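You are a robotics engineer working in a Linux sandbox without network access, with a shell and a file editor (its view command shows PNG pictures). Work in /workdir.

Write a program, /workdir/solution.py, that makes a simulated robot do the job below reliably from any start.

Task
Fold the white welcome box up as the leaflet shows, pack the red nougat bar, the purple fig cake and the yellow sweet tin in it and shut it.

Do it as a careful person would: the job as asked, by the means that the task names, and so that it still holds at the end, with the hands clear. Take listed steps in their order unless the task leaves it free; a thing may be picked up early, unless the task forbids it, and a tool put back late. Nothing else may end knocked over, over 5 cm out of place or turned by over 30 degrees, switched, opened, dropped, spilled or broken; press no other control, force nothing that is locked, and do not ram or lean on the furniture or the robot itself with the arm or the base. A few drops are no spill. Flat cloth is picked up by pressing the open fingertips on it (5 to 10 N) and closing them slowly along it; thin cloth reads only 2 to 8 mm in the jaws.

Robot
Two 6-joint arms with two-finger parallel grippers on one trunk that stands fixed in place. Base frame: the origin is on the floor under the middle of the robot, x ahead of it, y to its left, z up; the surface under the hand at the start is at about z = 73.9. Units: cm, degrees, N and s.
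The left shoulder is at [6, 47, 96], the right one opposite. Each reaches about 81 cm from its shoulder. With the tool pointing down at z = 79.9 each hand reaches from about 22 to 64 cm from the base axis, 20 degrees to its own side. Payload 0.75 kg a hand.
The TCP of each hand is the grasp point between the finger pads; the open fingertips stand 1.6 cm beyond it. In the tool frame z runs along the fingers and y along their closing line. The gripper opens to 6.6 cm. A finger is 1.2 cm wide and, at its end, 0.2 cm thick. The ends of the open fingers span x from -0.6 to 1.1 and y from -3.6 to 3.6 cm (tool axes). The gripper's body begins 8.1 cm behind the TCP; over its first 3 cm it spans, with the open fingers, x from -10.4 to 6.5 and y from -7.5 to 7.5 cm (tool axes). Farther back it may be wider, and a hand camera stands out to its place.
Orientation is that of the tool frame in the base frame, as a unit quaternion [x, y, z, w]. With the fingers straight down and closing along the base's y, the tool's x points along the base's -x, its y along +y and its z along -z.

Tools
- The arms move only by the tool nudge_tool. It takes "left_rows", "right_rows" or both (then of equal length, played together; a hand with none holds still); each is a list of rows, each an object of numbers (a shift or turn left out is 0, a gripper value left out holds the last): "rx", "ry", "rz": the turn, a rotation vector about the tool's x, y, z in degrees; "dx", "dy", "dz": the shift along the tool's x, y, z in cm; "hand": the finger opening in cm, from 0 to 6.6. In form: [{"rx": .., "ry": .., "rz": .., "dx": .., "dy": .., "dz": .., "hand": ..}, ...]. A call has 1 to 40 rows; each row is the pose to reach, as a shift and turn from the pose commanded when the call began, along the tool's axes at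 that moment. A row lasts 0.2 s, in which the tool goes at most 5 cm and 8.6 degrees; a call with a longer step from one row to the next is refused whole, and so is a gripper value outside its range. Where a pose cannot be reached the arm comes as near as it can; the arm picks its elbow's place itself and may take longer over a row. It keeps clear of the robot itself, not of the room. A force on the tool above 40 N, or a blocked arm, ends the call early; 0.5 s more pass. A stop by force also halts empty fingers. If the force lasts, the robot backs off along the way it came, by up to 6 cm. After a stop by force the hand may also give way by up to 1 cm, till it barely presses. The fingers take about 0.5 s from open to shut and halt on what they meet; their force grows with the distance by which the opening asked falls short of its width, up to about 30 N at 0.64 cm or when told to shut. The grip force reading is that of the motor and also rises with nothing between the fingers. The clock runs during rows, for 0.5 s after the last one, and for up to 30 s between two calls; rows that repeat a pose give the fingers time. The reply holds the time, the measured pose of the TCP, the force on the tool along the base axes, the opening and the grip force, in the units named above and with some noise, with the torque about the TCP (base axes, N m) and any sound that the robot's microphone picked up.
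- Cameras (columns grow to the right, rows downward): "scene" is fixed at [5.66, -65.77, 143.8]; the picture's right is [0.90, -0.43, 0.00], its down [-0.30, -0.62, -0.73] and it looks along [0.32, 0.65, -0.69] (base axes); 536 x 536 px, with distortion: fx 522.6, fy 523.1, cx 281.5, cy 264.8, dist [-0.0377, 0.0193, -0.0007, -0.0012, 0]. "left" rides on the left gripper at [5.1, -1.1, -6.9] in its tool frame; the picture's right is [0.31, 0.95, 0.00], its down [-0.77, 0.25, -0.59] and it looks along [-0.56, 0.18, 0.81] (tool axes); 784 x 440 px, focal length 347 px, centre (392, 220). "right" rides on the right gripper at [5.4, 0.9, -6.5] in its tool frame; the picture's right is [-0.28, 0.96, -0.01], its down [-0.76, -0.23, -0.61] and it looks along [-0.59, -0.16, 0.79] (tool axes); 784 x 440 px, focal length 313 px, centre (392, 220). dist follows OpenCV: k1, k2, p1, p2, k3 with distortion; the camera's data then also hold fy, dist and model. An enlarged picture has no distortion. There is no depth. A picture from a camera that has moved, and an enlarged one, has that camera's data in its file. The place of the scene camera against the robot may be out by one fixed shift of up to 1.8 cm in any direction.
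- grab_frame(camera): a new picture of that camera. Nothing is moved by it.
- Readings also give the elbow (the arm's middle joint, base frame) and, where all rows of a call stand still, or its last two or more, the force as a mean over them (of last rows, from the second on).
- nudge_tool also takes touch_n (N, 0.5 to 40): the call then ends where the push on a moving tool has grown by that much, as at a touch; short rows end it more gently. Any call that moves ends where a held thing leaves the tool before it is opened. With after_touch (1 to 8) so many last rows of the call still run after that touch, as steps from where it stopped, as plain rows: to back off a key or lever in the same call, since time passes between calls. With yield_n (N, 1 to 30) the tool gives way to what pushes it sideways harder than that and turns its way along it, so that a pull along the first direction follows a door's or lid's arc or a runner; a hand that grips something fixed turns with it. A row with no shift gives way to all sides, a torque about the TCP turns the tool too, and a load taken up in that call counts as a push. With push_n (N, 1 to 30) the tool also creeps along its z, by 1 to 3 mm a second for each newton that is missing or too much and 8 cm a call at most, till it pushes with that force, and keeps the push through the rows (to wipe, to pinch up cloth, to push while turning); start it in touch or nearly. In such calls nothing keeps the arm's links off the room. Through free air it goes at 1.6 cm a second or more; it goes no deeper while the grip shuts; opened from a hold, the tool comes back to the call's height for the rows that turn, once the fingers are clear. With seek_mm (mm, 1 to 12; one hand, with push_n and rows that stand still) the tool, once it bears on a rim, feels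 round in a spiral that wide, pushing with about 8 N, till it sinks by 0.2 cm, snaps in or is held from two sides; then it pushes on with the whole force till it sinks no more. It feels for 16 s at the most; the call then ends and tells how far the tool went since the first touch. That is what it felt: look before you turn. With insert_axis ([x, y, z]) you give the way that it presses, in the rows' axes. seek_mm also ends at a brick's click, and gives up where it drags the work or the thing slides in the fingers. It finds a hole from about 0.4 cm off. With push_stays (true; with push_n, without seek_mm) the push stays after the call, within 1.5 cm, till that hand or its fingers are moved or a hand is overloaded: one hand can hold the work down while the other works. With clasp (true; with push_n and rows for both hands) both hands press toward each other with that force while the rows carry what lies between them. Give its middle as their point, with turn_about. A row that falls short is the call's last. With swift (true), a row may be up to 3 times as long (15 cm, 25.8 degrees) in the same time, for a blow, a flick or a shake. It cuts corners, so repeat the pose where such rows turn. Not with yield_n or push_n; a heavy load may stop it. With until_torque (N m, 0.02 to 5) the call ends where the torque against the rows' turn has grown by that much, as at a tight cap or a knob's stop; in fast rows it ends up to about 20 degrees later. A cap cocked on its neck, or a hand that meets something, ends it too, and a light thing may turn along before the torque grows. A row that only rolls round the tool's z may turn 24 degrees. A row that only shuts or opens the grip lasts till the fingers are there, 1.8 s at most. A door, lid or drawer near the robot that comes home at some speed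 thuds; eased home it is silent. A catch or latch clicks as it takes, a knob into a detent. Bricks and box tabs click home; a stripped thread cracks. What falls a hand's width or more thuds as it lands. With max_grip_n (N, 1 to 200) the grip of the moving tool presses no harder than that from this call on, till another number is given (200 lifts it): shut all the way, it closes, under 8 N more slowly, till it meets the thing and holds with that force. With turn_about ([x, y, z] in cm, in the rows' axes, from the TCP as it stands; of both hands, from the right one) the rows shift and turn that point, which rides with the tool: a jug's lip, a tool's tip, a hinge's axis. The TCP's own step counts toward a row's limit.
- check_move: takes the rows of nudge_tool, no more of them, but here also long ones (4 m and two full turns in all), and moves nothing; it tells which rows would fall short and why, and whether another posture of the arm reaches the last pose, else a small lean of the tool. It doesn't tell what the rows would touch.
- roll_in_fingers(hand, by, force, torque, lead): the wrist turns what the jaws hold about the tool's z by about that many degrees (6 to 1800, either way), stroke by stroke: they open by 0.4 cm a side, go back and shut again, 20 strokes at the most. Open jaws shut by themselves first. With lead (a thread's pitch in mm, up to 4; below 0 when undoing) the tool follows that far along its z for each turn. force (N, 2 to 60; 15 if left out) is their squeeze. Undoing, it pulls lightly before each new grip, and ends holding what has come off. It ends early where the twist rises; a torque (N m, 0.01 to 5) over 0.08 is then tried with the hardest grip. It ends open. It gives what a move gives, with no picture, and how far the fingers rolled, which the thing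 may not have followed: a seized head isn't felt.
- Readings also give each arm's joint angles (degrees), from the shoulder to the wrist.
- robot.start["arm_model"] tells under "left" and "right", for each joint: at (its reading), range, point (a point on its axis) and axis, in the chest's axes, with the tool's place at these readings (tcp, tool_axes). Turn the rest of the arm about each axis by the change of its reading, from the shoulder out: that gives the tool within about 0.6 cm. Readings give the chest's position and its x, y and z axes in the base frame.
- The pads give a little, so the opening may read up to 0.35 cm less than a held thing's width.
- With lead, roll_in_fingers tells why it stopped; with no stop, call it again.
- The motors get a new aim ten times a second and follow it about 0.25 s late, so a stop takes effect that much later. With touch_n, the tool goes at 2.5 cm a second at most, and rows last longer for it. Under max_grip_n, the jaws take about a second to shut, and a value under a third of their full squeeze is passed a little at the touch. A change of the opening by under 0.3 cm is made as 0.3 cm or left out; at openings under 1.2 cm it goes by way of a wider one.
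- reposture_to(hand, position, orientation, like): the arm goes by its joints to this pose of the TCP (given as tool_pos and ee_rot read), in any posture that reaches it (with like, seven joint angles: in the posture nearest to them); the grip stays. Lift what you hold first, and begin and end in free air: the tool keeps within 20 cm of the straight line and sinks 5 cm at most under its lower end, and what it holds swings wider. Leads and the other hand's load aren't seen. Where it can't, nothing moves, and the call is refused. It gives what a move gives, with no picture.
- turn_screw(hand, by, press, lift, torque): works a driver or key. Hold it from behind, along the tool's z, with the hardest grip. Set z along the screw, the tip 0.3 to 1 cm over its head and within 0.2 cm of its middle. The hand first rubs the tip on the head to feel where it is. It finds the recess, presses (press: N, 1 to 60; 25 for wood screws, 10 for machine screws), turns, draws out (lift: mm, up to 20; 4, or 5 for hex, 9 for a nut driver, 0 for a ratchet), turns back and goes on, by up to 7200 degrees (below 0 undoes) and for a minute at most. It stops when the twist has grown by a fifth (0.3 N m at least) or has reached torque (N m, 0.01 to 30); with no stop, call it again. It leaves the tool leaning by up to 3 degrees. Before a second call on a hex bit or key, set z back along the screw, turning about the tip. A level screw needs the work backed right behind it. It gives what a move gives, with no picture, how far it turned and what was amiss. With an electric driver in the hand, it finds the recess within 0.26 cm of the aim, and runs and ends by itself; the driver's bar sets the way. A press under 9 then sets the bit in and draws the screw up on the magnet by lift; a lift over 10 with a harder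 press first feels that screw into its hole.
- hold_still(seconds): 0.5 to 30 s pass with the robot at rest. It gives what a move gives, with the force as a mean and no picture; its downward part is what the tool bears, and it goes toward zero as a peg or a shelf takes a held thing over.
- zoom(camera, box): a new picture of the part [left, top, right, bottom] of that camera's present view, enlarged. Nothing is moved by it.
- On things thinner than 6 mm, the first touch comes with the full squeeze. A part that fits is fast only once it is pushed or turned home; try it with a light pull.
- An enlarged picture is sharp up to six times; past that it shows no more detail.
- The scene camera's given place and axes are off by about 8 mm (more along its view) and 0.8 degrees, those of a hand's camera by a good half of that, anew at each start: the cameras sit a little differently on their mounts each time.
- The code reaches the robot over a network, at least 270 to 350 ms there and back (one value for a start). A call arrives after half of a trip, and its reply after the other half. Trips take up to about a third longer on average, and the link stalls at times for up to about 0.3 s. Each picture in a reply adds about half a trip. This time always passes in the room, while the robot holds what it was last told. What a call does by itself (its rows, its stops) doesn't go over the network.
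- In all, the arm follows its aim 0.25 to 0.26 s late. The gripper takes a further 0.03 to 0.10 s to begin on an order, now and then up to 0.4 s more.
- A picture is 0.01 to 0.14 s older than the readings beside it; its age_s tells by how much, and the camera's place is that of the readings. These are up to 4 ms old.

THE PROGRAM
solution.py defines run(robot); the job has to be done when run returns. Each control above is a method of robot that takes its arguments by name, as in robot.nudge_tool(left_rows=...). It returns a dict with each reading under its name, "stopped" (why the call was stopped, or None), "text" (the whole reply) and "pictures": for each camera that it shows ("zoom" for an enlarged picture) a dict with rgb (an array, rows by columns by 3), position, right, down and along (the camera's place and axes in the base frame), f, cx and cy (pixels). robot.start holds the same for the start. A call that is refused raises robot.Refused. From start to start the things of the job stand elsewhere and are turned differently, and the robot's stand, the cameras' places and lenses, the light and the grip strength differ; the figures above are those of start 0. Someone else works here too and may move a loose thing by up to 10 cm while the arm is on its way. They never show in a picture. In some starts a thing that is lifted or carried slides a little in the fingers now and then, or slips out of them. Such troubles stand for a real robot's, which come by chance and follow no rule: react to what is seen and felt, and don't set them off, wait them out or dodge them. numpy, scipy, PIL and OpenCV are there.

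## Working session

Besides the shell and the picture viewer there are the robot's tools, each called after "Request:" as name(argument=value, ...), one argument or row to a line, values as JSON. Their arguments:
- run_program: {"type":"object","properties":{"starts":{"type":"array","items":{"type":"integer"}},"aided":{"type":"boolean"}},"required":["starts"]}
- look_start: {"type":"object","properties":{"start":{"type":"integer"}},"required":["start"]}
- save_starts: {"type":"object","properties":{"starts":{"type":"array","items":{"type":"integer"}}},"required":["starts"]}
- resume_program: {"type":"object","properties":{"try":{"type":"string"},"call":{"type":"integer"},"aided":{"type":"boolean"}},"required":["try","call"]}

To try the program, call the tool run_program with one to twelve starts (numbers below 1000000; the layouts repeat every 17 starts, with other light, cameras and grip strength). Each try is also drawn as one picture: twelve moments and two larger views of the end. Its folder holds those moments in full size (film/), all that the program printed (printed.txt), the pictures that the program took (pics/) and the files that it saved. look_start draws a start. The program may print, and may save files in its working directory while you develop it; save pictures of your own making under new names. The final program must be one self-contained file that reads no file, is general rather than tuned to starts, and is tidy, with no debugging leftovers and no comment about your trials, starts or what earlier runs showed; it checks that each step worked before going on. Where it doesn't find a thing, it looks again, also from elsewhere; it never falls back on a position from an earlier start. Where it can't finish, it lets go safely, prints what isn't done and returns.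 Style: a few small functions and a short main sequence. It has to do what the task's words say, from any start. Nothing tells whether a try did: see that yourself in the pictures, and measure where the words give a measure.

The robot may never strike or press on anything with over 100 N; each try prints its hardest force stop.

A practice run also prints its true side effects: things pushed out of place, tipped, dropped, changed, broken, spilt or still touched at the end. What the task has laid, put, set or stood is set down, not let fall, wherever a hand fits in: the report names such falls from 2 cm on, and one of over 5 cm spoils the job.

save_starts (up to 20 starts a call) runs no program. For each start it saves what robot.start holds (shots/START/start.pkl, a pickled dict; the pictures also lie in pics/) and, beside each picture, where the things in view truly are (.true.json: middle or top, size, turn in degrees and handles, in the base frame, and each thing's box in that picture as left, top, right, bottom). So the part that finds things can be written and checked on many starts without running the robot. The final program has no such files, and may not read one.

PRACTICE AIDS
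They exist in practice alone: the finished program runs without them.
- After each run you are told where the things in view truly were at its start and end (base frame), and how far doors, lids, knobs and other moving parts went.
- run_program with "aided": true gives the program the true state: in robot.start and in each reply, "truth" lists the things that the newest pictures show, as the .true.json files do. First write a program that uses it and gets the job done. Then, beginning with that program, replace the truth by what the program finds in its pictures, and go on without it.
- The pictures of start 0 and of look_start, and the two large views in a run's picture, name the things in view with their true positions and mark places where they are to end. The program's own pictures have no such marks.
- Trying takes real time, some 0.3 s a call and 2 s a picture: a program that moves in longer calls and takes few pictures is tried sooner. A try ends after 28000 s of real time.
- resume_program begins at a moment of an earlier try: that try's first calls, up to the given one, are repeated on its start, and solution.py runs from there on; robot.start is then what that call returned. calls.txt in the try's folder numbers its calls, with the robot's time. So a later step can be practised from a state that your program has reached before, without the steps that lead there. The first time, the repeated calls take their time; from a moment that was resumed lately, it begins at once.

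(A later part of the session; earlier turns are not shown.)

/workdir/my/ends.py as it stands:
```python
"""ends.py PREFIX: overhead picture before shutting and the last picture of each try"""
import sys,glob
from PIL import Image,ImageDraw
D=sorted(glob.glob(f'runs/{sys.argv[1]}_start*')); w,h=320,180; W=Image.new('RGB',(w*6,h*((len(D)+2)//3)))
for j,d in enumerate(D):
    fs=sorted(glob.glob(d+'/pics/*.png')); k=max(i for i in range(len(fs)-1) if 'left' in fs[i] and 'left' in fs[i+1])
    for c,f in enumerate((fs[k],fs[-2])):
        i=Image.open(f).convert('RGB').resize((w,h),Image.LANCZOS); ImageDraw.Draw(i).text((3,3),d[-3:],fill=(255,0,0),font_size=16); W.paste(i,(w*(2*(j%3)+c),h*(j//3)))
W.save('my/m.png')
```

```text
truly, parts that move: white welcome box front wall turns from 90 (shut) to 0 (open) degrees: -0 at the start, -0.1 to 90.6 on the way, 89.4 at the end; white welcome box wall top turns from 90 (shut) to 0 (open) degrees: -0 at the start, -0 to 97.6 on the way, 86.6 at the end; white welcome box inner wall turns from 90 (shut) to 0 (open) degrees: -0 at the start, -0 to 100.7 on the way, 92.6 at the end; white welcome box left side turns from 90 (shut) to 0 (open) degrees: -0 at the start, -0.3 to 138.5 on the way, 89.6 at the end; white welcome box right side turns from 90 (shut) to 0 (open) degrees: -0 at the start, -0.2 to 143.1 on the way, 89.6 at the end; white welcome box left front ear turns from 90 (shut) to 0 (open) degrees: -0 at the start, -8 to 161.1 on the way, 89.6 at the end; white welcome box right front ear turns from 90 (shut) to 0 (open) degrees: -0 at the start, -17.6 to 161 on the way, 89.6 at the end; white welcome box back wall turns from 90 (shut) to 0 (open) degrees: -0 at the start, -8.9 to 90.5 on the way, 87.7 at the end
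The box is folded, packed and shut.

start 1007: the program ran to its end; ended at 1901 s after 731 calls; force stops 0; side effects: none; picture: runs/112_start1007/film.png
truly, at the start (base frame, cm): white welcome box middle [30.6, -11.4, 74.3], turned 154.0 degrees; red nougat bar middle [41.8, 11.9, 75.1], turned -158.0 degrees; white welcome box inside top [30.5, -11.5, 74.4], turned 154.0 degrees; purple fig cake middle [54.1, 3.6, 75.1], turned 37.0 degrees; yellow sweet tin middle [60.5, 9.7, 75.1], turned -159.0 degrees; white welcome box inner wall middle [38.1, 3.8, 74.3], turned to -0.0 degrees (shut 90.0, open 0.0); white welcome box right front ear middle [25.9, 3.4, 74.3], turned to -0.0 degrees (shut 90.0, open 0.0); white welcome box wall top middle [36.8, 1.3, 74.3], turned to -0.0 degrees (shut 90.0, open 0.0); white welcome box left back ear middle [35.3, -26.1, 74.3], turned to 0.0 degrees (shut 90.0, open 0.0); white welcome box front wall middle [35.5, -1.3, 74.3], turned to -0.0 degrees (shut 90.0, open 0.0); white welcome box left side middle [40.2, -16.1, 74.3], turned to -0.0 degrees (shut 90.0, open 0.0); white welcome box back wall middle [25.6, -21.5, 74.3], turned to -0.0 degrees (shut 90.0, open 0.0); white welcome box left lid wing middle [29.5, -35.6, 74.3], turned to 0.0 degrees (shut 90.0, open 0.0); box leaflet middle [57.2, -37.8, 87.4], turned -145.0 degrees; white welcome box left front ear middle [45.1, -6.0, 74.3], turned to -0.0 degrees (shut 90.0, open 0.0); white welcome box lid middle [20.9, -31.1, 74.3], turned to 0.0 degrees (shut 90.0, open 0.0)
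truly, at the end (base frame, cm): white welcome box wall top middle [36.2, 9.8, 79.4], turned to 85.1 degrees (shut 90.0, open 0.0); white welcome box front wall middle [36.2, 10.1, 76.8], turned to 89.5 degrees (shut 90.0, open 0.0); white welcome box inner wall middle [36.2, 9.4, 76.9], turned to 94.1 degrees (shut 90.0, open 0.0); white welcome box lid middle [36.4, 0.7, 79.0], turned to 94.6 degrees (shut 90.0, open 0.0); white welcome box right side middle [28.3, 1.2, 76.8], turned to 89.6 degrees (shut 90.0, open 0.0); white welcome box right lid wing middle [28.9, 0.8, 77.0], turned to 95.0 degrees (shut 90.0, open 0.0); box leaflet middle [60.1, -40.9, 87.4], turned -135.0 degrees; white welcome box left lid wing middle [44.0, 1.2, 77.0], turned to 94.6 degrees (shut 90.0, open 0.0); white welcome box left side middle [44.6, 1.6, 76.8], turned to 89.7 degrees (shut 90.0, open 0.0); white welcome box back wall middle [36.6, -7.3, 76.8], turned to 87.7 degrees (shut 90.0, open 0.0)
truly, parts that move: white welcome box inner wall turns from 90 (shut) to 0 (open) degrees: -0 at the start, -0 to 106.2 on the way, 94.1 at the end; white welcome box right front ear turns from 90 (shut) to 0 (open) degrees: -0 at the start, -8.7 to 156.3 on the way, 89.6 at the end; white welcome box wall top turns from 90 (shut) to 0 (open) degrees: -0 at the start, -0.1 to 97.1 on the way, 85.1 at the end; white welcome box left back ear turns from 90 (shut) to 0 (open) degrees: 0 at the start, -13.2 to 160.1 on the way, 89.5 at the end; white welcome box front wall turns from 90 (shut) to 0 (open) degrees: -0 at the start, -0 to 90.6 on the way, 89.5 at the end; white welcome box left side turns from 90 (shut) to 0 (open) degrees: -0 at the start, -0.1 to 140 on the way, 89.7 at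 the end; white welcome box back wall turns from 90 (shut) to 0 (open) degrees: -0 at the start, -9.8 to 90.5 on the way, 87.7 at the end; white welcome box left lid wing turns from 90 (shut) to 0 (open) degrees: 0 at the start, 0 to 172 on the way, 94.6 at the end
The box is folded, packed and shut.

start 1008: the program ran to its end; ended at 1852 s after 723 calls; force stops 0; side effects: none; picture: runs/112_start1008/film.png
truly, at the start (base frame, cm): white welcome box middle [44.4, -16.1, 74.6], turned -173.0 degrees; red nougat bar middle [28.2, 9.2, 75.4], turned -108.0 degrees; white welcome box inside top [44.4, -16.3, 74.7], turned -173.0 degrees; purple fig cake middle [44.3, 10.0, 75.4], turned 17.0 degrees; yellow sweet tin middle [34.8, 9.1, 75.4], turned -111.0 degrees; white welcome box back wall middle [45.8, -27.3, 74.6], turned to -0.0 degrees (shut 90.0, open 0.0); white welcome box right back ear middle [35.2, -28.5, 74.6], turned to 0.0 degrees (shut 90.0, open 0.0); white welcome box left back ear middle [56.4, -25.9, 74.6], turned to 0.0 degrees (shut 90.0, open 0.0); white welcome box right side middle [33.8, -17.5, 74.6], turned to -0.0 degrees (shut 90.0, open 0.0); white welcome box lid middle [47.1, -37.9, 74.6], turned to 0.0 degrees (shut 90.0, open 0.0); white welcome box left side middle [55.0, -14.8, 74.6], turned to -0.0 degrees (shut 90.0, open 0.0); white welcome box right lid wing middle [37.6, -39.4, 74.6], turned to 0.0 degrees (shut 90.0, open 0.0); white welcome box left lid wing middle [56.8, -37.0, 74.6], turned to 0.0 degrees (shut 90.0, open 0.0); white welcome box front wall middle [43.0, -5.0, 74.6], turned to -0.0 degrees (shut 90.0, open 0.0); white welcome box right front ear middle [32.4, -6.3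, 74.6], turned to -0.0 degrees (shut 90.0, open 0.0); white welcome box wall top middle [42.7, -2.1, 74.6], turned to -0.0 degrees (shut 90.0, open 0.0)
truly, at the end (base frame, cm): white welcome box wall top middle [36.3, 10.9, 79.7], turned to 87.2 degrees (shut 90.0, open 0.0); white welcome box front wall middle [36.3, 11.2, 77.1], turned to 89.4 degrees (shut 90.0, open 0.0); white welcome box inner wall middle [36.3, 10.5, 77.2], turned to 92.0 degrees (shut 90.0, open 0.0); white welcome box lid flap middle [36.3, 10.1, 76.9], turned to 85.1 degrees (shut 90.0, open 0.0); white welcome box lid middle [36.5, 1.8, 79.3], turned to 94.6 degrees (shut 90.0, open 0.0); white welcome box right side middle [28.4, 2.3, 77.1], turned to 90.1 degrees (shut 90.0, open 0.0); white welcome box right lid wing middle [29.0, 1.9, 77.3], turned to 95.0 degrees (shut 90.0, open 0.0); white welcome box left lid wing middle [44.0, 2.3, 77.4], turned to 96.8 degrees (shut 90.0, open 0.0); white welcome box left side middle [44.7, 2.8, 77.1], turned to 89.7 degrees (shut 90.0, open 0.0); tennis ball middle [57.0, 15.3, 78.1], turned 20.0 degrees; blue trinket dish middle [57.0, 15.3, 75.4], turned -160.0 degrees; white welcome box back wall middle [36.7, -6.2, 77.1], turned to 87.7 degrees (shut 90.0, open 0.0); box leaflet middle [74.0, -15.5, 87.7], turned -93.0 degrees
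truly, parts that move: white welcome box back wall turns from 90 (shut) to 0 (open) degrees: -0 at the start, -9.7 to 90.5 on the way, 87.7 at the end; white welcome box right back ear turns from 90 (shut) to 0 (open) degrees: 0 at the start, -23.9 to 157.6 on the way, 89.5 at the end; white welcome box left back ear turns from 90 (shut) to 0 (open) degrees: 0 at the start, -6.7 to 160.3 on the way, 89.5 at the end; white welcome box right side turns from 90 (shut) to 0 (open) degrees: -0 at the start, -0.1 to 144.6 on the way, 90.1 at the end; white welcome box lid turns from 90 (shut) to 0 (open) degrees: 0 at the start, -6.4 to 94.6 on the way, 94.6 at the end; white welcome box left side turns from 90 (shut) to 0 (open) degrees: -0 at the start, -0.2 to 139.5 on the way, 89.7 at the end; white welcome box right lid wing turns from 90 (shut) to 0 (open) degrees: 0 at the start, 0 to 172 on the way, 95 at the end; white welcome box left lid wing turns from 90 (shut) to 0 (open) degrees: 0 at the start, 0 to 172 on the way, 96.8 at the end
The box is folded, packed and shut.

start 1009: the program ran to its end; ended at 1831 s after 707 calls; force stops 1, the hardest at 40 N; side effects: none; picture: runs/112_start1009/film.png
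truly, at the start (base frame, cm): white welcome box middle [47.4, -17.8, 73.3], turned 167.0 degrees; red nougat bar middle [59.3, 13.1, 74.1], turned 81.0 degrees; white welcome box inside top [47.4, -18.0, 73.5], turned 167.0 degrees; purple fig cake middle [49.2, 17.0, 74.2], turned -20.0 degrees; yellow sweet tin middle [35.1, 7.5, 74.2], turned 32.0 degrees; white welcome box right front ear middle [39.5, -4.4, 73.3], turned to -0.0 degrees (shut 90.0, open 0.0); white welcome box right side middle [37.0, -15.4, 73.3], turned to -0.0 degrees (shut 90.0, open 0.0); white welcome box inner wall middle [51.2, -1.3, 73.3], turned to -0.0 degrees (shut 90.0, open 0.0); white welcome box right back ear middle [34.4, -26.3, 73.3], turned to 0.0 degrees (shut 90.0, open 0.0); white welcome box wall top middle [50.6, -4.1, 73.3], turned to -0.0 degrees (shut 90.0, open 0.0); white welcome box front wall middle [49.9, -6.9, 73.3], turned to -0.0 degrees (shut 90.0, open 0.0); white welcome box back wall middle [44.9, -28.7, 73.3], turned to -0.0 degrees (shut 90.0, open 0.0); white welcome box right lid wing middle [32.9, -37.3, 73.3], turned to 0.0 degrees (shut 90.0, open 0.0)
truly, at the end (base frame, cm): white welcome box middle [35.8, 2.2, 73.3], turned -177.0 degrees; white welcome box wall top middle [35.4, 10.5, 78.5], turned to 88.1 degrees (shut 90.0, open 0.0); white welcome box front wall middle [35.4, 10.9, 75.9], turned to 89.4 degrees (shut 90.0, open 0.0); white welcome box inner wall middle [35.4, 10.1, 75.9], turned to 91.1 degrees (shut 90.0, open 0.0); white welcome box lid middle [35.9, 1.5, 78.1], turned to 94.6 degrees (shut 90.0, open 0.0); white welcome box right side middle [27.7, 1.7, 75.9], turned to 89.6 degrees (shut 90.0, open 0.0); white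 welcome box right lid wing middle [28.4, 1.3, 76.1], turned to 95.6 degrees (shut 90.0, open 0.0); white welcome box left lid wing middle [43.3, 2.1, 76.1], turned to 96.4 degrees (shut 90.0, open 0.0); white welcome box left side middle [44.0, 2.6, 75.9], turned to 89.6 degrees (shut 90.0, open 0.0); white welcome box back wall middle [36.3, -6.6, 75.9], turned to 87.7 degrees (shut 90.0, open 0.0); tennis ball middle [71.4, 15.7, 76.9], turned 97.0 degrees; blue trinket dish middle [71.4, 15.7, 74.2], turned -83.0 degrees
truly, parts that move: white welcome box right front ear turns from 90 (shut) to 0 (open) degrees: -0 at the start, -19.7 to 156.2 on the way, 89.6 at the end; white welcome box right side turns from 90 (shut) to 0 (open) degrees: -0 at the start, -0.1 to 143.8 on the way, 89.6 at the end; white welcome box inner wall turns from 90 (shut) to 0 (open) degrees: -0 at the start, -0 to 103.9 on the way, 91.1 at the end; white welcome box right back ear turns from 90 (shut) to 0 (open) degrees: 0 at the start, -21.1 to 165.3 on the way, 89.5 at the end; white welcome box wall top turns from 90 (shut) to 0 (open) degrees: -0 at the start, -0 to 97 on the way, 88.1 at the end; white welcome box front wall turns from 90 (shut) to 0 (open) degrees: -0 at the start, -0.1 to 90.6 on the way, 89.4 at the end; white welcome box back wall turns from 90 (shut) to 0 (open) degrees: -0 at the start, -9.8 to 90.5 on the way, 87.7 at the end; white welcome box right lid wing turns from 90 (shut) to 0 (open) degrees: 0 at the start, 0 to 172 on the way, 95.6 at the end
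The box is folded, packed and shut.

start 1016: the program ran to its end; ended at 1837 s after 684 calls; force stops 0; side effects: none; picture: runs/112_start1016/film.png
truly, at the start (base frame, cm): white welcome box middle [35.5, -1.2, 74.0], turned 162.0 degrees; white welcome box inside top [35.5, -1.4, 74.1], turned 162.0 degrees; purple fig cake middle [40.6, 32.0, 74.8], turned 62.0 degrees; yellow sweet tin middle [41.3, 21.5, 74.8], turned -151.0 degrees; white welcome box back wall middle [32.1, -11.9, 74.0], turned to -0.0 degrees (shut 90.0, open 0.0); white welcome box left side middle [45.7, -4.5, 74.0], turned to -0.0 degrees (shut 90.0, open 0.0); white welcome box right side middle [25.3, 2.0, 74.0], turned to -0.0 degrees (shut 90.0, open 0.0); white welcome box front wall middle [39.0, 9.4, 74.0], turned to -0.0 degrees (shut 90.0, open 0.0); white welcome box left back ear middle [42.3, -15.2, 74.0], turned to 0.0 degrees (shut 90.0, open 0.0); white welcome box right back ear middle [21.9, -8.6, 74.0], turned to 0.0 degrees (shut 90.0, open 0.0); white welcome box wall top middle [39.9, 12.2, 74.0], turned to -0.0 degrees (shut 90.0, open 0.0); white welcome box left front ear middle [49.2, 6.2, 74.0], turned to -0.0 degrees (shut 90.0, open 0.0); white welcome box inner wall middle [40.7, 14.9, 74.0], turned to -0.0 degrees (shut 90.0, open 0.0); white welcome box lid middle [28.8, -22.1, 74.0], turned to 0.0 degrees (shut 90.0, open 0.0); white welcome box left lid wing middle [37.9, -25.4, 74.0], turned to 0.0 degrees (shut 90.0, open 0.0); white welcome box right lid wing middle [19.5, -19.5, 74.0], turned to 0.0 degrees (shut 90.0, open 0.0)
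truly, at the end (base frame, cm): white welcome box wall top middle [36.1, 10.8, 79.1], turned to 86.6 degrees (shut 90.0, open 0.0); white welcome box front wall middle [36.1, 11.1, 76.5], turned to 89.4 degrees (shut 90.0, open 0.0); white welcome box inner wall middle [36.2, 10.4, 76.6], turned to 92.5 degrees (shut 90.0, open 0.0); white welcome box lid middle [36.6, 1.8, 78.7], turned to 94.6 degrees (shut 90.0, open 0.0); white welcome box right side middle [28.4, 2.1, 76.5], turned to 89.6 degrees (shut 90.0, open 0.0); white welcome box right lid wing middle [29.0, 1.6, 76.7], turned to 94.9 degrees (shut 90.0, open 0.0); box leaflet middle [59.3, -24.4, 87.1], turned -91.0 degrees; white welcome box left lid wing middle [44.1, 2.4, 76.7], turned to 94.8 degrees (shut 90.0, open 0.0); white welcome box left side middle [44.7, 2.9, 76.5], turned to 89.7 degrees (shut 90.0, open 0.0); white welcome box back wall middle [37.0, -6.3, 76.5], turned to 87.7 degrees (shut 90.0, open 0.0); tennis ball middle [60.7, 6.3, 77.5], turned 91.0 degrees; blue trinket dish middle [60.7, 6.3, 74.8], turned -89.0 degrees
truly, parts that move: white welcome box back wall turns from 90 (shut) to 0 (open) degrees: -0 at the start, -8.6 to 90.5 on the way, 87.7 at the end; white welcome box left side turns from 90 (shut) to 0 (open) degrees: -0 at the start, -0.1 to 138.1 on the way, 89.7 at the end; white welcome box right side turns from 90 (shut) to 0 (open) degrees: -0 at the start, -0 to 131 on the way, 89.6 at the end; white welcome box front wall turns from 90 (shut) to 0 (open) degrees: -0 at the start, -0.1 to 90.6 on the way, 89.4 at the end; white welcome box left back ear turns from 90 (shut) to 0 (open) degrees: 0 at the start, -8.7 to 154.6 on the way, 89.5 at the end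; white welcome box right back ear turns from 90 (shut) to 0 (open) degrees: 0 at the start, -1.8 to 161.6 on the way, 89.5 at the end; white welcome box wall top turns from 90 (shut) to 0 (open) degrees: -0 at the start, -0.1 to 97.3 on the way, 86.6 at the end; white welcome box left front ear turns from 90 (shut) to 0 (open) degrees: -0 at the start, -7 to 161.2 on the way, 89.6 at the end
The box is folded, packed and shut.

start 1017: the program ran to its end; ended at 1804 s after 688 calls; force stops 0; side effects: none; picture: runs/112_start1017/film.png
truly, at the start (base frame, cm): white welcome box middle [41.1, -13.3, 73.2], turned 177.0 degrees; red nougat bar middle [31.3, 13.0, 74.0], turned -54.0 degrees; white welcome box inside top [41.1, -13.5, 73.3], turned 177.0 degrees; purple fig cake middle [41.3, 27.6, 74.0], turned -84.0 degrees; yellow sweet tin middle [38.0, 14.4, 74.0], turned -48.0 degrees; white welcome box right front ear middle [31.0, -1.5, 73.2], turned to -0.0 degrees (shut 90.0, open 0.0); white welcome box right side middle [30.4, -12.8, 73.2], turned to -0.0 degrees (shut 90.0, open 0.0); white welcome box front wall middle [41.7, -2.1, 73.2], turned to -0.0 degrees (shut 90.0, open 0.0); white welcome box wall top middle [41.9, 0.8, 73.2], turned to -0.0 degrees (shut 90.0, open 0.0); white welcome box inner wall middle [42.0, 3.6, 73.2], turned to -0.0 degrees (shut 90.0, open 0.0); white welcome box right back ear middle [29.9, -23.9, 73.2], turned to 0.0 degrees (shut 90.0, open 0.0); white welcome box left front ear middle [52.4, -2.6, 73.2], turned to -0.0 degrees (shut 90.0, open 0.0); white welcome box left side middle [51.8, -13.9, 73.2], turned to -0.0 degrees (shut 90.0, open 0.0); white welcome box back wall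 middle [40.6, -24.5, 73.2], turned to -0.0 degrees (shut 90.0, open 0.0); tennis ball middle [58.7, 14.5, 76.7], turned 79.0 degrees; blue trinket dish middle [58.7, 14.5, 74.0], turned -101.0 degrees
truly, at the end (base frame, cm): white welcome box wall top middle [35.5, 10.9, 78.3], turned to 87.4 degrees (shut 90.0, open 0.0); white welcome box front wall middle [35.4, 11.2, 75.7], turned to 89.4 degrees (shut 90.0, open 0.0); white welcome box inner wall middle [35.5, 10.5, 75.8], turned to 91.8 degrees (shut 90.0, open 0.0); white welcome box lid middle [36.0, 1.8, 77.9], turned to 94.6 degrees (shut 90.0, open 0.0); white welcome box right side middle [27.8, 2.1, 75.7], turned to 90.4 degrees (shut 90.0, open 0.0); white welcome box right lid wing middle [28.5, 1.7, 76.0], turned to 95.3 degrees (shut 90.0, open 0.0); white welcome box left lid wing middle [43.5, 2.5, 76.0], turned to 94.8 degrees (shut 90.0, open 0.0); white welcome box left side middle [44.1, 3.0, 75.7], turned to 89.6 degrees (shut 90.0, open 0.0); tennis ball middle [58.7, 14.5, 76.7], turned 79.0 degrees; white welcome box back wall middle [36.4, -6.2, 75.7], turned to 87.7 degrees (shut 90.0, open 0.0); blue trinket dish middle [58.7, 14.5, 74.0], turned -101.0 degrees
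truly, parts that move: white welcome box right front ear turns from 90 (shut) to 0 (open) degrees: -0 at the start, -14.5 to 159 on the way, 89.6 at the end; white welcome box right side turns from 90 (shut) to 0 (open) degrees: -0 at the start, -0.2 to 141.6 on the way, 90.4 at the end; white welcome box front wall turns from 90 (shut) to 0 (open) degrees: -0 at the start, -0.4 to 90.6 on the way, 89.4 at the end; white welcome box wall top turns from 90 (shut) to 0 (open) degrees: -0 at the start, -0.1 to 96.7 on the way, 87.4 at the end; white welcome box inner wall turns from 90 (shut) to 0 (open) degrees: -0 at the start, -0.1 to 100.4 on the way, 91.8 at the end; white welcome box right back ear turns from 90 (shut) to 0 (open) degrees: 0 at the start, -16.8 to 160.3 on the way, 89.5 at the end; white welcome box left front ear turns from 90 (shut) to 0 (open) degrees: -0 at the start, -7.4 to 162.4 on the way, 89.6 at the end; white welcome box left side turns from 90 (shut) to 0 (open) degrees: -0 at the start, -0.5 to 138.4 on the way, 89.6 at the end
The box is folded, packed and shut.

start 1030: the program ran to its end; ended at 1886 s after 714 calls; force stops 0; side effects: none; picture: runs/112_start1030/film.png
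truly, at the start (base frame, cm): white welcome box middle [46.7, -20.3, 73.7], turned -174.0 degrees; red nougat bar middle [31.2, 22.3, 74.5], turned 84.0 degrees; white welcome box inside top [46.7, -20.5, 73.9], turned -174.0 degrees; purple fig cake middle [36.8, 7.0, 74.6], turned 56.0 degrees; yellow sweet tin middle [47.2, 4.3, 74.6], turned 115.0 degrees; white welcome box right side middle [36.0, -21.4, 73.7], turned to -0.0 degrees (shut 90.0, open 0.0); white welcome box right front ear middle [34.9, -10.3, 73.7], turned to -0.0 degrees (shut 90.0, open 0.0); white welcome box front wall middle [45.6, -9.2, 73.7], turned to -0.0 degrees (shut 90.0, open 0.0); white welcome box wall top middle [45.3, -6.3, 73.7], turned to -0.0 degrees (shut 90.0, open 0.0); white welcome box inner wall middle [45.0, -3.5, 73.7], turned to -0.0 degrees (shut 90.0, open 0.0); tennis ball middle [55.6, 26.6, 77.3], turned 52.0 degrees; white welcome box right back ear middle [37.2, -32.6, 73.7], turned to 0.0 degrees (shut 90.0, open 0.0); white welcome box back wall middle [47.9, -31.5, 73.7], turned to -0.0 degrees (shut 90.0, open 0.0); white welcome box left side middle [57.4, -19.2, 73.7], turned to -0.0 degrees (shut 90.0, open 0.0); blue trinket dish middle [55.6, 26.6, 74.6], turned -128.0 degrees; white welcome box left front ear middle [56.2, -8.1, 73.7], turned to -0.0 degrees (shut 90.0, open 0.0)
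truly, at the end (base frame, cm): white welcome box wall top middle [35.6, 10.6, 78.9], turned to 84.5 degrees (shut 90.0, open 0.0); white welcome box front wall middle [35.6, 11.0, 76.3], turned to 89.5 degrees (shut 90.0, open 0.0); white welcome box inner wall middle [35.6, 10.3, 76.4], turned to 94.7 degrees (shut 90.0, open 0.0); white welcome box lid middle [35.9, 1.6, 78.5], turned to 94.6 degrees (shut 90.0, open 0.0); white welcome box right side middle [27.7, 2.0, 76.3], turned to 89.8 degrees (shut 90.0, open 0.0); white welcome box right lid wing middle [28.4, 1.6, 76.5], turned to 95.5 degrees (shut 90.0, open 0.0); white welcome box left lid wing middle [43.3, 2.1, 76.5], turned to 97.2 degrees (shut 90.0, open 0.0); white welcome box left side middle [44.0, 2.6, 76.3], turned to 89.7 degrees (shut 90.0, open 0.0); tennis ball middle [55.6, 26.6, 77.3], turned 52.0 degrees; blue trinket dish middle [55.6, 26.6, 74.6], turned -128.0 degrees; white welcome box back wall middle [36.2, -6.5, 76.3], turned to 87.7 degrees (shut 90.0, open 0.0)
truly, parts that move: white welcome box right side turns from 90 (shut) to 0 (open) degrees: -0 at the start, -0.1 to 143.5 on the way, 89.8 at the end; white welcome box right front ear turns from 90 (shut) to 0 (open) degrees: -0 at the start, -18.3 to 161.6 on the way, 89.6 at the end; white welcome box front wall turns from 90 (shut) to 0 (open) degrees: -0 at the start, -0.1 to 90.6 on the way, 89.5 at the end; white welcome box wall top turns from 90 (shut) to 0 (open) degrees: -0 at the start, -0 to 97.8 on the way, 84.5 at the end; white welcome box inner wall turns from 90 (shut) to 0 (open) degrees: -0 at the start, -0.1 to 106.2 on the way, 94.7 at the end; white welcome box right back ear turns from 90 (shut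) to 0 (open) degrees: 0 at the start, -19.8 to 159.4 on the way, 89.5 at the end; white welcome box back wall turns from 90 (shut) to 0 (open) degrees: -0 at the start, -9.4 to 90.5 on the way, 87.7 at the end; white welcome box left side turns from 90 (shut) to 0 (open) degrees: -0 at the start, -0.2 to 140.6 on the way, 89.7 at the end
The box is folded, packed and shut.
```

```bash
cd /workdir; python3 my/ends.py 112
```

```text
(no output)
```

View /workdir/my/m.png

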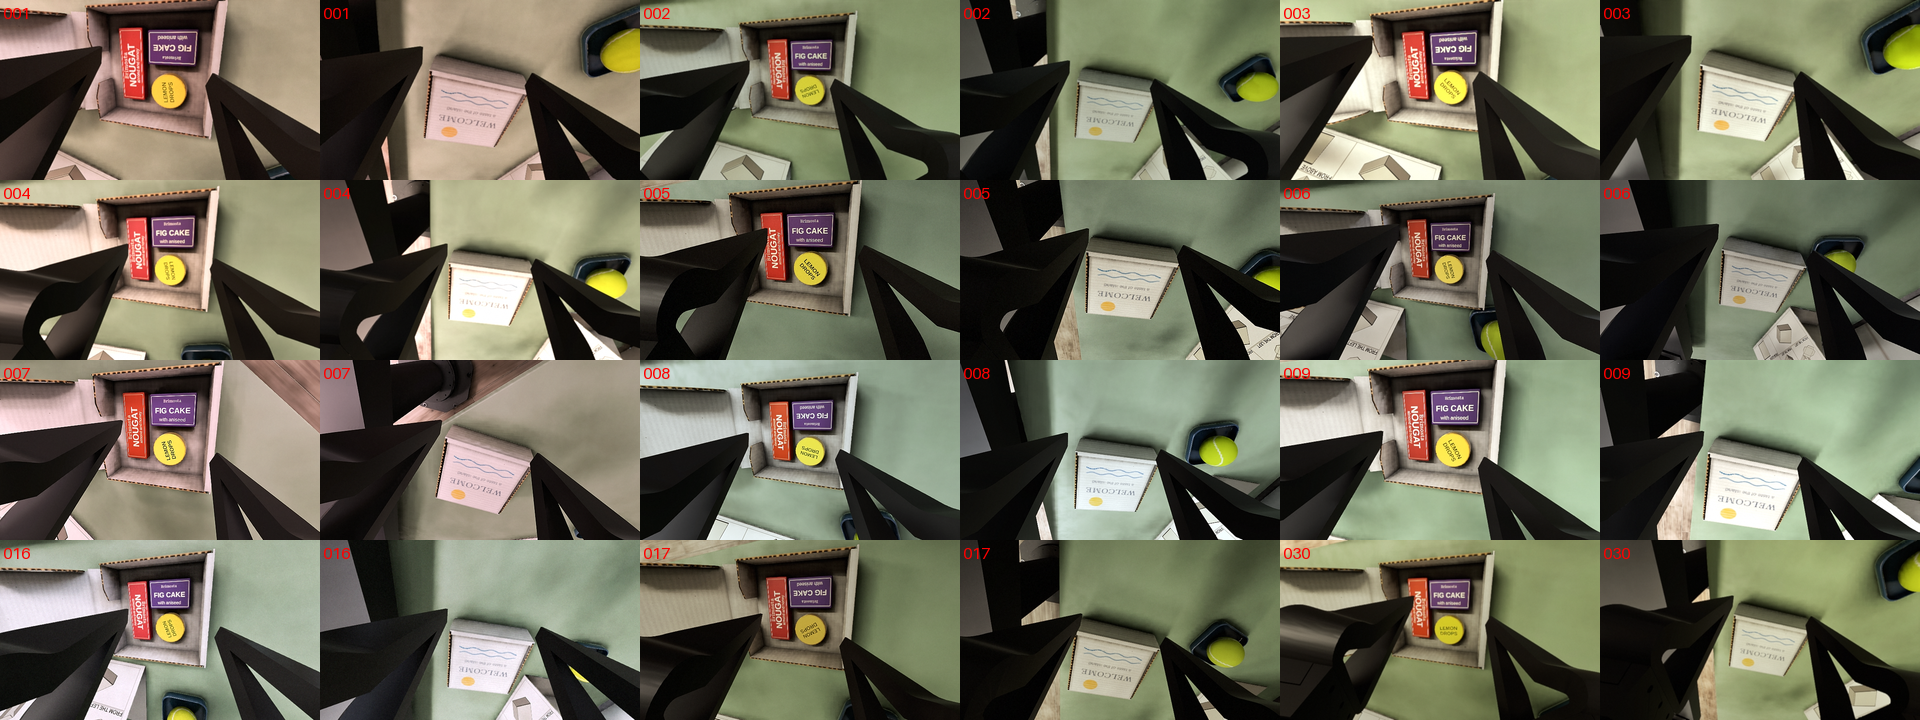

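Request:
save_starts(
  starts=[2000,2001,2002,2003,2004,2005,2006,2007,2008,2009,2010,2011,2012,2013,2014,2015,2016,2017,2018,2019],
)

```text
shots/2000: start.pkl, pics/000_scene.true.json, pics/000_right.true.json, pics/000_left.true.json
shots/2001: start.pkl, pics/000_scene.true.json, pics/000_right.true.json, pics/000_left.true.json
shots/2002: start.pkl, pics/000_scene.true.json, pics/000_right.true.json, pics/000_left.true.json
shots/2003: start.pkl, pics/000_scene.true.json, pics/000_right.true.json, pics/000_left.true.json
shots/2004: start.pkl, pics/000_scene.true.json, pics/000_right.true.json, pics/000_left.true.json
shots/2005: start.pkl, pics/000_scene.true.json, pics/000_right.true.json, pics/000_left.true.json
shots/2006: start.pkl, pics/000_scene.true.json, pics/000_right.true.json, pics/000_left.true.json
shots/2007: start.pkl, pics/000_scene.true.json, pics/000_right.true.json, pics/000_left.true.json
shots/2008: start.pkl, pics/000_scene.true.json, pics/000_right.true.json, pics/000_left.true.json
shots/2009: start.pkl, pics/000_scene.true.json, pics/000_right.true.json, pics/000_left.true.json
shots/2010: start.pkl, pics/000_scene.true.json, pics/000_right.true.json, pics/000_left.true.json
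shots/2011: start.pkl, pics/000_scene.true.json, pics/000_right.true.json, pics/000_left.true.json
shots/2012: start.pkl, pics/000_scene.true.json, pics/000_right.true.json, pics/000_left.true.json
shots/2013: start.pkl, pics/000_scene.true.json, pics/000_right.true.json, pics/000_left.true.json
shots/2014: start.pkl, pics/000_scene.true.json, pics/000_right.true.json, pics/000_left.true.json
shots/2015: start.pkl, pics/000_scene.true.json, pics/000_right.true.json, pics/000_left.true.json
shots/2016: start.pkl, pics/000_scene.true.json, pics/000_right.true.json, pics/000_left.true.json
shots/2017: start.pkl, pics/000_scene.true.json, pics/000_right.true.json, pics/000_left.true.json
shots/2018: start.pkl, pics/000_scene.true.json, pics/000_right.true.json, pics/000_left.true.json
shots/2019: start.pkl, pics/000_scene.true.json, pics/000_right.true.json, pics/000_left.true.json
```

Request:
save_starts(
  starts=[2020,2021,2022,2023,2024,2025,2026,2027,2028,2029,2030,2031,2032,2033,2034,2035,2036,2037,2038,2039],
)

```text
shots/2020: start.pkl, pics/000_scene.true.json, pics/000_right.true.json, pics/000_left.true.json
shots/2021: start.pkl, pics/000_scene.true.json, pics/000_right.true.json, pics/000_left.true.json
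shots/2022: start.pkl, pics/000_scene.true.json, pics/000_right.true.json, pics/000_left.true.json
shots/2023: start.pkl, pics/000_scene.true.json, pics/000_right.true.json, pics/000_left.true.json
shots/2024: start.pkl, pics/000_scene.true.json, pics/000_right.true.json, pics/000_left.true.json
shots/2025: start.pkl, pics/000_scene.true.json, pics/000_right.true.json, pics/000_left.true.json
shots/2026: start.pkl, pics/000_scene.true.json, pics/000_right.true.json, pics/000_left.true.json
shots/2027: start.pkl, pics/000_scene.true.json, pics/000_right.true.json, pics/000_left.true.json
shots/2028: start.pkl, pics/000_scene.true.json, pics/000_right.true.json, pics/000_left.true.json
shots/2029: start.pkl, pics/000_scene.true.json, pics/000_right.true.json, pics/000_left.true.json
shots/2030: start.pkl, pics/000_scene.true.json, pics/000_right.true.json, pics/000_left.true.json
shots/2031: start.pkl, pics/000_scene.true.json, pics/000_right.true.json, pics/000_left.true.json
shots/2032: start.pkl, pics/000_scene.true.json, pics/000_right.true.json, pics/000_left.true.json
shots/2033: start.pkl, pics/000_scene.true.json, pics/000_right.true.json, pics/000_left.true.json
shots/2034: start.pkl, pics/000_scene.true.json, pics/000_right.true.json, pics/000_left.true.json
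shots/2035: start.pkl, pics/000_scene.true.json, pics/000_right.true.json, pics/000_left.true.json
shots/2036: start.pkl, pics/000_scene.true.json, pics/000_right.true.json, pics/000_left.true.json
shots/2037: start.pkl, pics/000_scene.true.json, pics/000_right.true.json, pics/000_left.true.json
shots/2038: start.pkl, pics/000_scene.true.json, pics/000_right.true.json, pics/000_left.true.json
shots/2039: start.pkl, pics/000_scene.true.json, pics/000_right.true.json, pics/000_left.true.json
```

Request:
save_starts(
  starts=[2040,2041,2042,2043,2044,2045,2046,2047,2048,2049,2050,2051,2052,2053,2054,2055,2056,2057,2058,2059],
)

```text
shots/2040: start.pkl, pics/000_scene.true.json, pics/000_right.true.json, pics/000_left.true.json
shots/2041: start.pkl, pics/000_scene.true.json, pics/000_right.true.json, pics/000_left.true.json
shots/2042: start.pkl, pics/000_scene.true.json, pics/000_right.true.json, pics/000_left.true.json
shots/2043: start.pkl, pics/000_scene.true.json, pics/000_right.true.json, pics/000_left.true.json
shots/2044: start.pkl, pics/000_scene.true.json, pics/000_right.true.json, pics/000_left.true.json
shots/2045: start.pkl, pics/000_scene.true.json, pics/000_right.true.json, pics/000_left.true.json
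shots/2046: start.pkl, pics/000_scene.true.json, pics/000_right.true.json, pics/000_left.true.json
shots/2047: start.pkl, pics/000_scene.true.json, pics/000_right.true.json, pics/000_left.true.json
shots/2048: start.pkl, pics/000_scene.true.json, pics/000_right.true.json, pics/000_left.true.json
shots/2049: start.pkl, pics/000_scene.true.json, pics/000_right.true.json, pics/000_left.true.json
shots/2050: start.pkl, pics/000_scene.true.json, pics/000_right.true.json, pics/000_left.true.json
shots/2051: start.pkl, pics/000_scene.true.json, pics/000_right.true.json, pics/000_left.true.json
shots/2052: start.pkl, pics/000_scene.true.json, pics/000_right.true.json, pics/000_left.true.json
shots/2053: start.pkl, pics/000_scene.true.json, pics/000_right.true.json, pics/000_left.true.json
shots/2054: start.pkl, pics/000_scene.true.json, pics/000_right.true.json, pics/000_left.true.json
shots/2055: start.pkl, pics/000_scene.true.json, pics/000_right.true.json, pics/000_left.true.json
shots/2056: start.pkl, pics/000_scene.true.json, pics/000_right.true.json, pics/000_left.true.json
shots/2057: start.pkl, pics/000_scene.true.json, pics/000_right.true.json, pics/000_left.true.json
shots/2058: start.pkl, pics/000_scene.true.json, pics/000_right.true.json, pics/000_left.true.json
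shots/2059: start.pkl, pics/000_scene.true.json, pics/000_right.true.json, pics/000_left.true.json
```

Request:
save_starts(
  starts=[2060,2061,2062,2063,2064,2065,2066,2067,2068,2069,2070,2071,2072,2073,2074,2075,2076,2077,2078,2079],
)

```text
shots/2060: start.pkl, pics/000_scene.true.json, pics/000_right.true.json, pics/000_left.true.json
shots/2061: start.pkl, pics/000_scene.true.json, pics/000_right.true.json, pics/000_left.true.json
shots/2062: start.pkl, pics/000_scene.true.json, pics/000_right.true.json, pics/000_left.true.json
shots/2063: start.pkl, pics/000_scene.true.json, pics/000_right.true.json, pics/000_left.true.json
shots/2064: start.pkl, pics/000_scene.true.json, pics/000_right.true.json, pics/000_left.true.json
shots/2065: start.pkl, pics/000_scene.true.json, pics/000_right.true.json, pics/000_left.true.json
shots/2066: start.pkl, pics/000_scene.true.json, pics/000_right.true.json, pics/000_left.true.json
shots/2067: start.pkl, pics/000_scene.true.json, pics/000_right.true.json, pics/000_left.true.json
shots/2068: start.pkl, pics/000_scene.true.json, pics/000_right.true.json, pics/000_left.true.json
shots/2069: start.pkl, pics/000_scene.true.json, pics/000_right.true.json, pics/000_left.true.json
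shots/2070: start.pkl, pics/000_scene.true.json, pics/000_right.true.json, pics/000_left.true.json
shots/2071: start.pkl, pics/000_scene.true.json, pics/000_right.true.json, pics/000_left.true.json
shots/2072: start.pkl, pics/000_scene.true.json, pics/000_right.true.json, pics/000_left.true.json
shots/2073: start.pkl, pics/000_scene.true.json, pics/000_right.true.json, pics/000_left.true.json
shots/2074: start.pkl, pics/000_scene.true.json, pics/000_right.true.json, pics/000_left.true.json
shots/2075: start.pkl, pics/000_scene.true.json, pics/000_right.true.json, pics/000_left.true.json
shots/2076: start.pkl, pics/000_scene.true.json, pics/000_right.true.json, pics/000_left.true.json
shots/2077: start.pkl, pics/000_scene.true.json, pics/000_right.true.json, pics/000_left.true.json
shots/2078: start.pkl, pics/000_scene.true.json, pics/000_right.true.json, pics/000_left.true.json
shots/2079: start.pkl, pics/000_scene.true.json, pics/000_right.true.json, pics/000_left.true.json
```

Request:
save_starts(
  starts=[2080,2081,2082,2083,2084,2085,2086,2087,2088,2089,2090,2091,2092,2093,2094,2095,2096,2097,1007,1009],
)

```text
shots/2080: start.pkl, pics/000_scene.true.json, pics/000_right.true.json, pics/000_left.true.json
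shots/2081: start.pkl, pics/000_scene.true.json, pics/000_right.true.json, pics/000_left.true.json
shots/2082: start.pkl, pics/000_scene.true.json, pics/000_right.true.json, pics/000_left.true.json
shots/2083: start.pkl, pics/000_scene.true.json, pics/000_right.true.json, pics/000_left.true.json
shots/2084: start.pkl, pics/000_scene.true.json, pics/000_right.true.json, pics/000_left.true.json
shots/2085: start.pkl, pics/000_scene.true.json, pics/000_right.true.json, pics/000_left.true.json
shots/2086: start.pkl, pics/000_scene.true.json, pics/000_right.true.json, pics/000_left.true.json
shots/2087: start.pkl, pics/000_scene.true.json, pics/000_right.true.json, pics/000_left.true.json
shots/2088: start.pkl, pics/000_scene.true.json, pics/000_right.true.json, pics/000_left.true.json
shots/2089: start.pkl, pics/000_scene.true.json, pics/000_right.true.json, pics/000_left.true.json
shots/2090: start.pkl, pics/000_scene.true.json, pics/000_right.true.json, pics/000_left.true.json
shots/2091: start.pkl, pics/000_scene.true.json, pics/000_right.true.json, pics/000_left.true.json
shots/2092: start.pkl, pics/000_scene.true.json, pics/000_right.true.json, pics/000_left.true.json
shots/2093: start.pkl, pics/000_scene.true.json, pics/000_right.true.json, pics/000_left.true.json
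shots/2094: start.pkl, pics/000_scene.true.json, pics/000_right.true.json, pics/000_left.true.json
shots/2095: start.pkl, pics/000_scene.true.json, pics/000_right.true.json, pics/000_left.true.json
shots/2096: start.pkl, pics/000_scene.true.json, pics/000_right.true.json, pics/000_left.true.json
shots/2097: start.pkl, pics/000_scene.true.json, pics/000_right.true.json, pics/000_left.true.json
shots/1007: start.pkl, pics/000_scene.true.json, pics/000_right.true.json, pics/000_left.true.json
shots/1009: start.pkl, pics/000_scene.true.json, pics/000_right.true.json, pics/000_left.true.json
```

```bash
cd /workdir; cat > my/variants.py <<'E'
import json,glob,numpy as np,collections,os
R=collections.defaultdict(list); ran={int(d.split('start')[1]) for d in glob.glob('runs/*_start*') if int(d[5:8])>=95}
for d in glob.glob('shots/*'):
    s=int(d.split('/')[1]); th={}
    for f in glob.glob(d+'/pics/*.true.json'):
        for t in json.load(open(f))['things']: th[t['name']]=t
    b=th.get('white welcome box')
    if not b: print('no box',s); continue
    p=np.array([*b['centre'][:2],b['yaw']%360])
    for v in R[s%17]:
        if abs(v[0]-p).max()<1.5: v[1].append(s); v[2].update(th); break
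    else: R[s%17].append((p,[s],th))
for k in sorted(R):
    for p,ss,th in sorted(R[k],key=lambda v:-len(v[1])):
        f=lambda n:np.round(th[n]['centre'][:2]).astype(int).tolist() if n in th else None
        print(k,p,len(ss),'ran',len(set(ss)&ran),sorted(ss)[-3:],'leaf',f('box leaflet'),th.get('box leaflet',{}).get('yaw'),'ball',f('tennis ball'),*( [f(n) for n in ('red nougat bar','purple fig cake','yellow sweet tin')] if len(ss)<5 else []))
E
python3 my/variants.py
```

```text
0 [ 29.3  -5.9 151. ] 10 ran 1 [2057, 2074, 2091] leaf [64, -22] -98.0 ball [57, 23]
1 [ 40.7 -24.  162. ] 12 ran 2 [2058, 2075, 2092] leaf [74, -24] -84.0 ball [61, 10]
2 [ 43.4 -11.7 155. ] 12 ran 3 [2076, 2093, 90017] leaf None None ball [66, 9]
3 [ 31.2 -18.4 170. ] 14 ran 4 [2077, 2094, 867530] leaf [59, -30] -93.0 ball [51, 13]
4 [ 36.8 -10.9 199. ] 8 ran 1 [2027, 2078, 2095] leaf None None ball [66, 24]
4 [ 37.6 -20.9 199. ] 4 ran 2 [701, 2010, 2044] leaf None None ball None [29, 4] [44, 6] [44, 15]
4 [ 30.6 -11.4 154. ] 2 ran 1 [1007, 2061] leaf [57, -38] -145.0 ball None [42, 12] [54, 4] [60, 10]
5 [ 44.4 -16.1 187. ] 12 ran 3 [2062, 2079, 2096] leaf None None ball [57, 15]
6 [ 37.4 -17.9 167. ] 8 ran 3 [2029, 2063, 2080] leaf [66, -13] -86.0 ball [61, 16]
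6 [ 47.4 -17.8 167. ] 4 ran 1 [2012, 2046, 2097] leaf None None ball [71, 16] [59, 13] [49, 17] [35, 8]
6 [ 42.3 -12.9 167. ] 1 ran 0 [6] leaf None None ball None [54, 18] [44, 22] [30, 12]
7 [ 39.9 -21.7 202. ] 6 ran 2 [2013, 2030, 2081] leaf None None ball [68, 16]
7 [ 34.7 -16.9 202. ] 4 ran 2 [636, 704, 2047] leaf None None ball [63, 21] [27, 25] [46, 24] [42, 12]
7 [ 39.5 -11.7 202. ] 2 ran 0 [500, 2064] leaf None None ball [68, 26] [31, 30] [51, 30] [47, 18]
8 [ 42.2 -15.2 146. ] 12 ran 4 [2048, 2065, 2082] leaf None None ball [64, 21]
9 [ 38.2 -10.7 207. ] 11 ran 3 [2049, 2066, 2083] leaf None None ball [53, 32]
10 [ 30.9 -18.3 141. ] 11 ran 8 [2067, 2084, 7014] leaf [54, -41] -139.0 ball [70, 9]
10 [ 46.7 -20.3 186. ] 10 ran 1 [860, 2016, 2033] leaf None None ball [56, 27]
10 [ 36.7 -21.  186. ] 3 ran 0 [520, 741, 2050] leaf [69, -20] -94.0 ball [46, 26] [21, 22] [27, 6] [37, 4]
10 [ 42.  -25.7 186. ] 3 ran 1 [656, 724, 775] leaf None None ball [51, 21] [27, 17] [32, 2] [43, -1]
11 [ 31.9  -5.5 180. ] 13 ran 3 [2051, 2068, 2085] leaf None None ball [55, 32]
12 [ 37.6 -17.7 199. ] 9 ran 4 [2018, 2052, 555555] leaf None None ball [55, 21]
12 [ 32.3 -22.4 199. ] 3 ran 0 [12, 2001, 2086] leaf [64, -42] -84.0 ball [50, 16] [24, 2] [34, 12] [48, -2]
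12 [ 38.1  -7.7 199. ] 2 ran 0 [2035, 2069] leaf None None ball [56, 31] [30, 17] [40, 26] [54, 13]
13 [ 35.5  -1.2 162. ] 13 ran 4 [2087, 23456, 51234] leaf [59, -24] -92.0 ball [61, 6]
14 [ 41.1 -13.3 177. ] 11 ran 2 [2054, 2071, 2088] leaf None None ball [59, 14]
15 [ 37.6 -12.7 165. ] 10 ran 1 [2055, 2072, 2089] leaf None None ball [57, 21]
16 [ 31.9 -10.8 181. ] 11 ran 2 [2073, 2090, 314159] leaf None None ball [66, 17]
```

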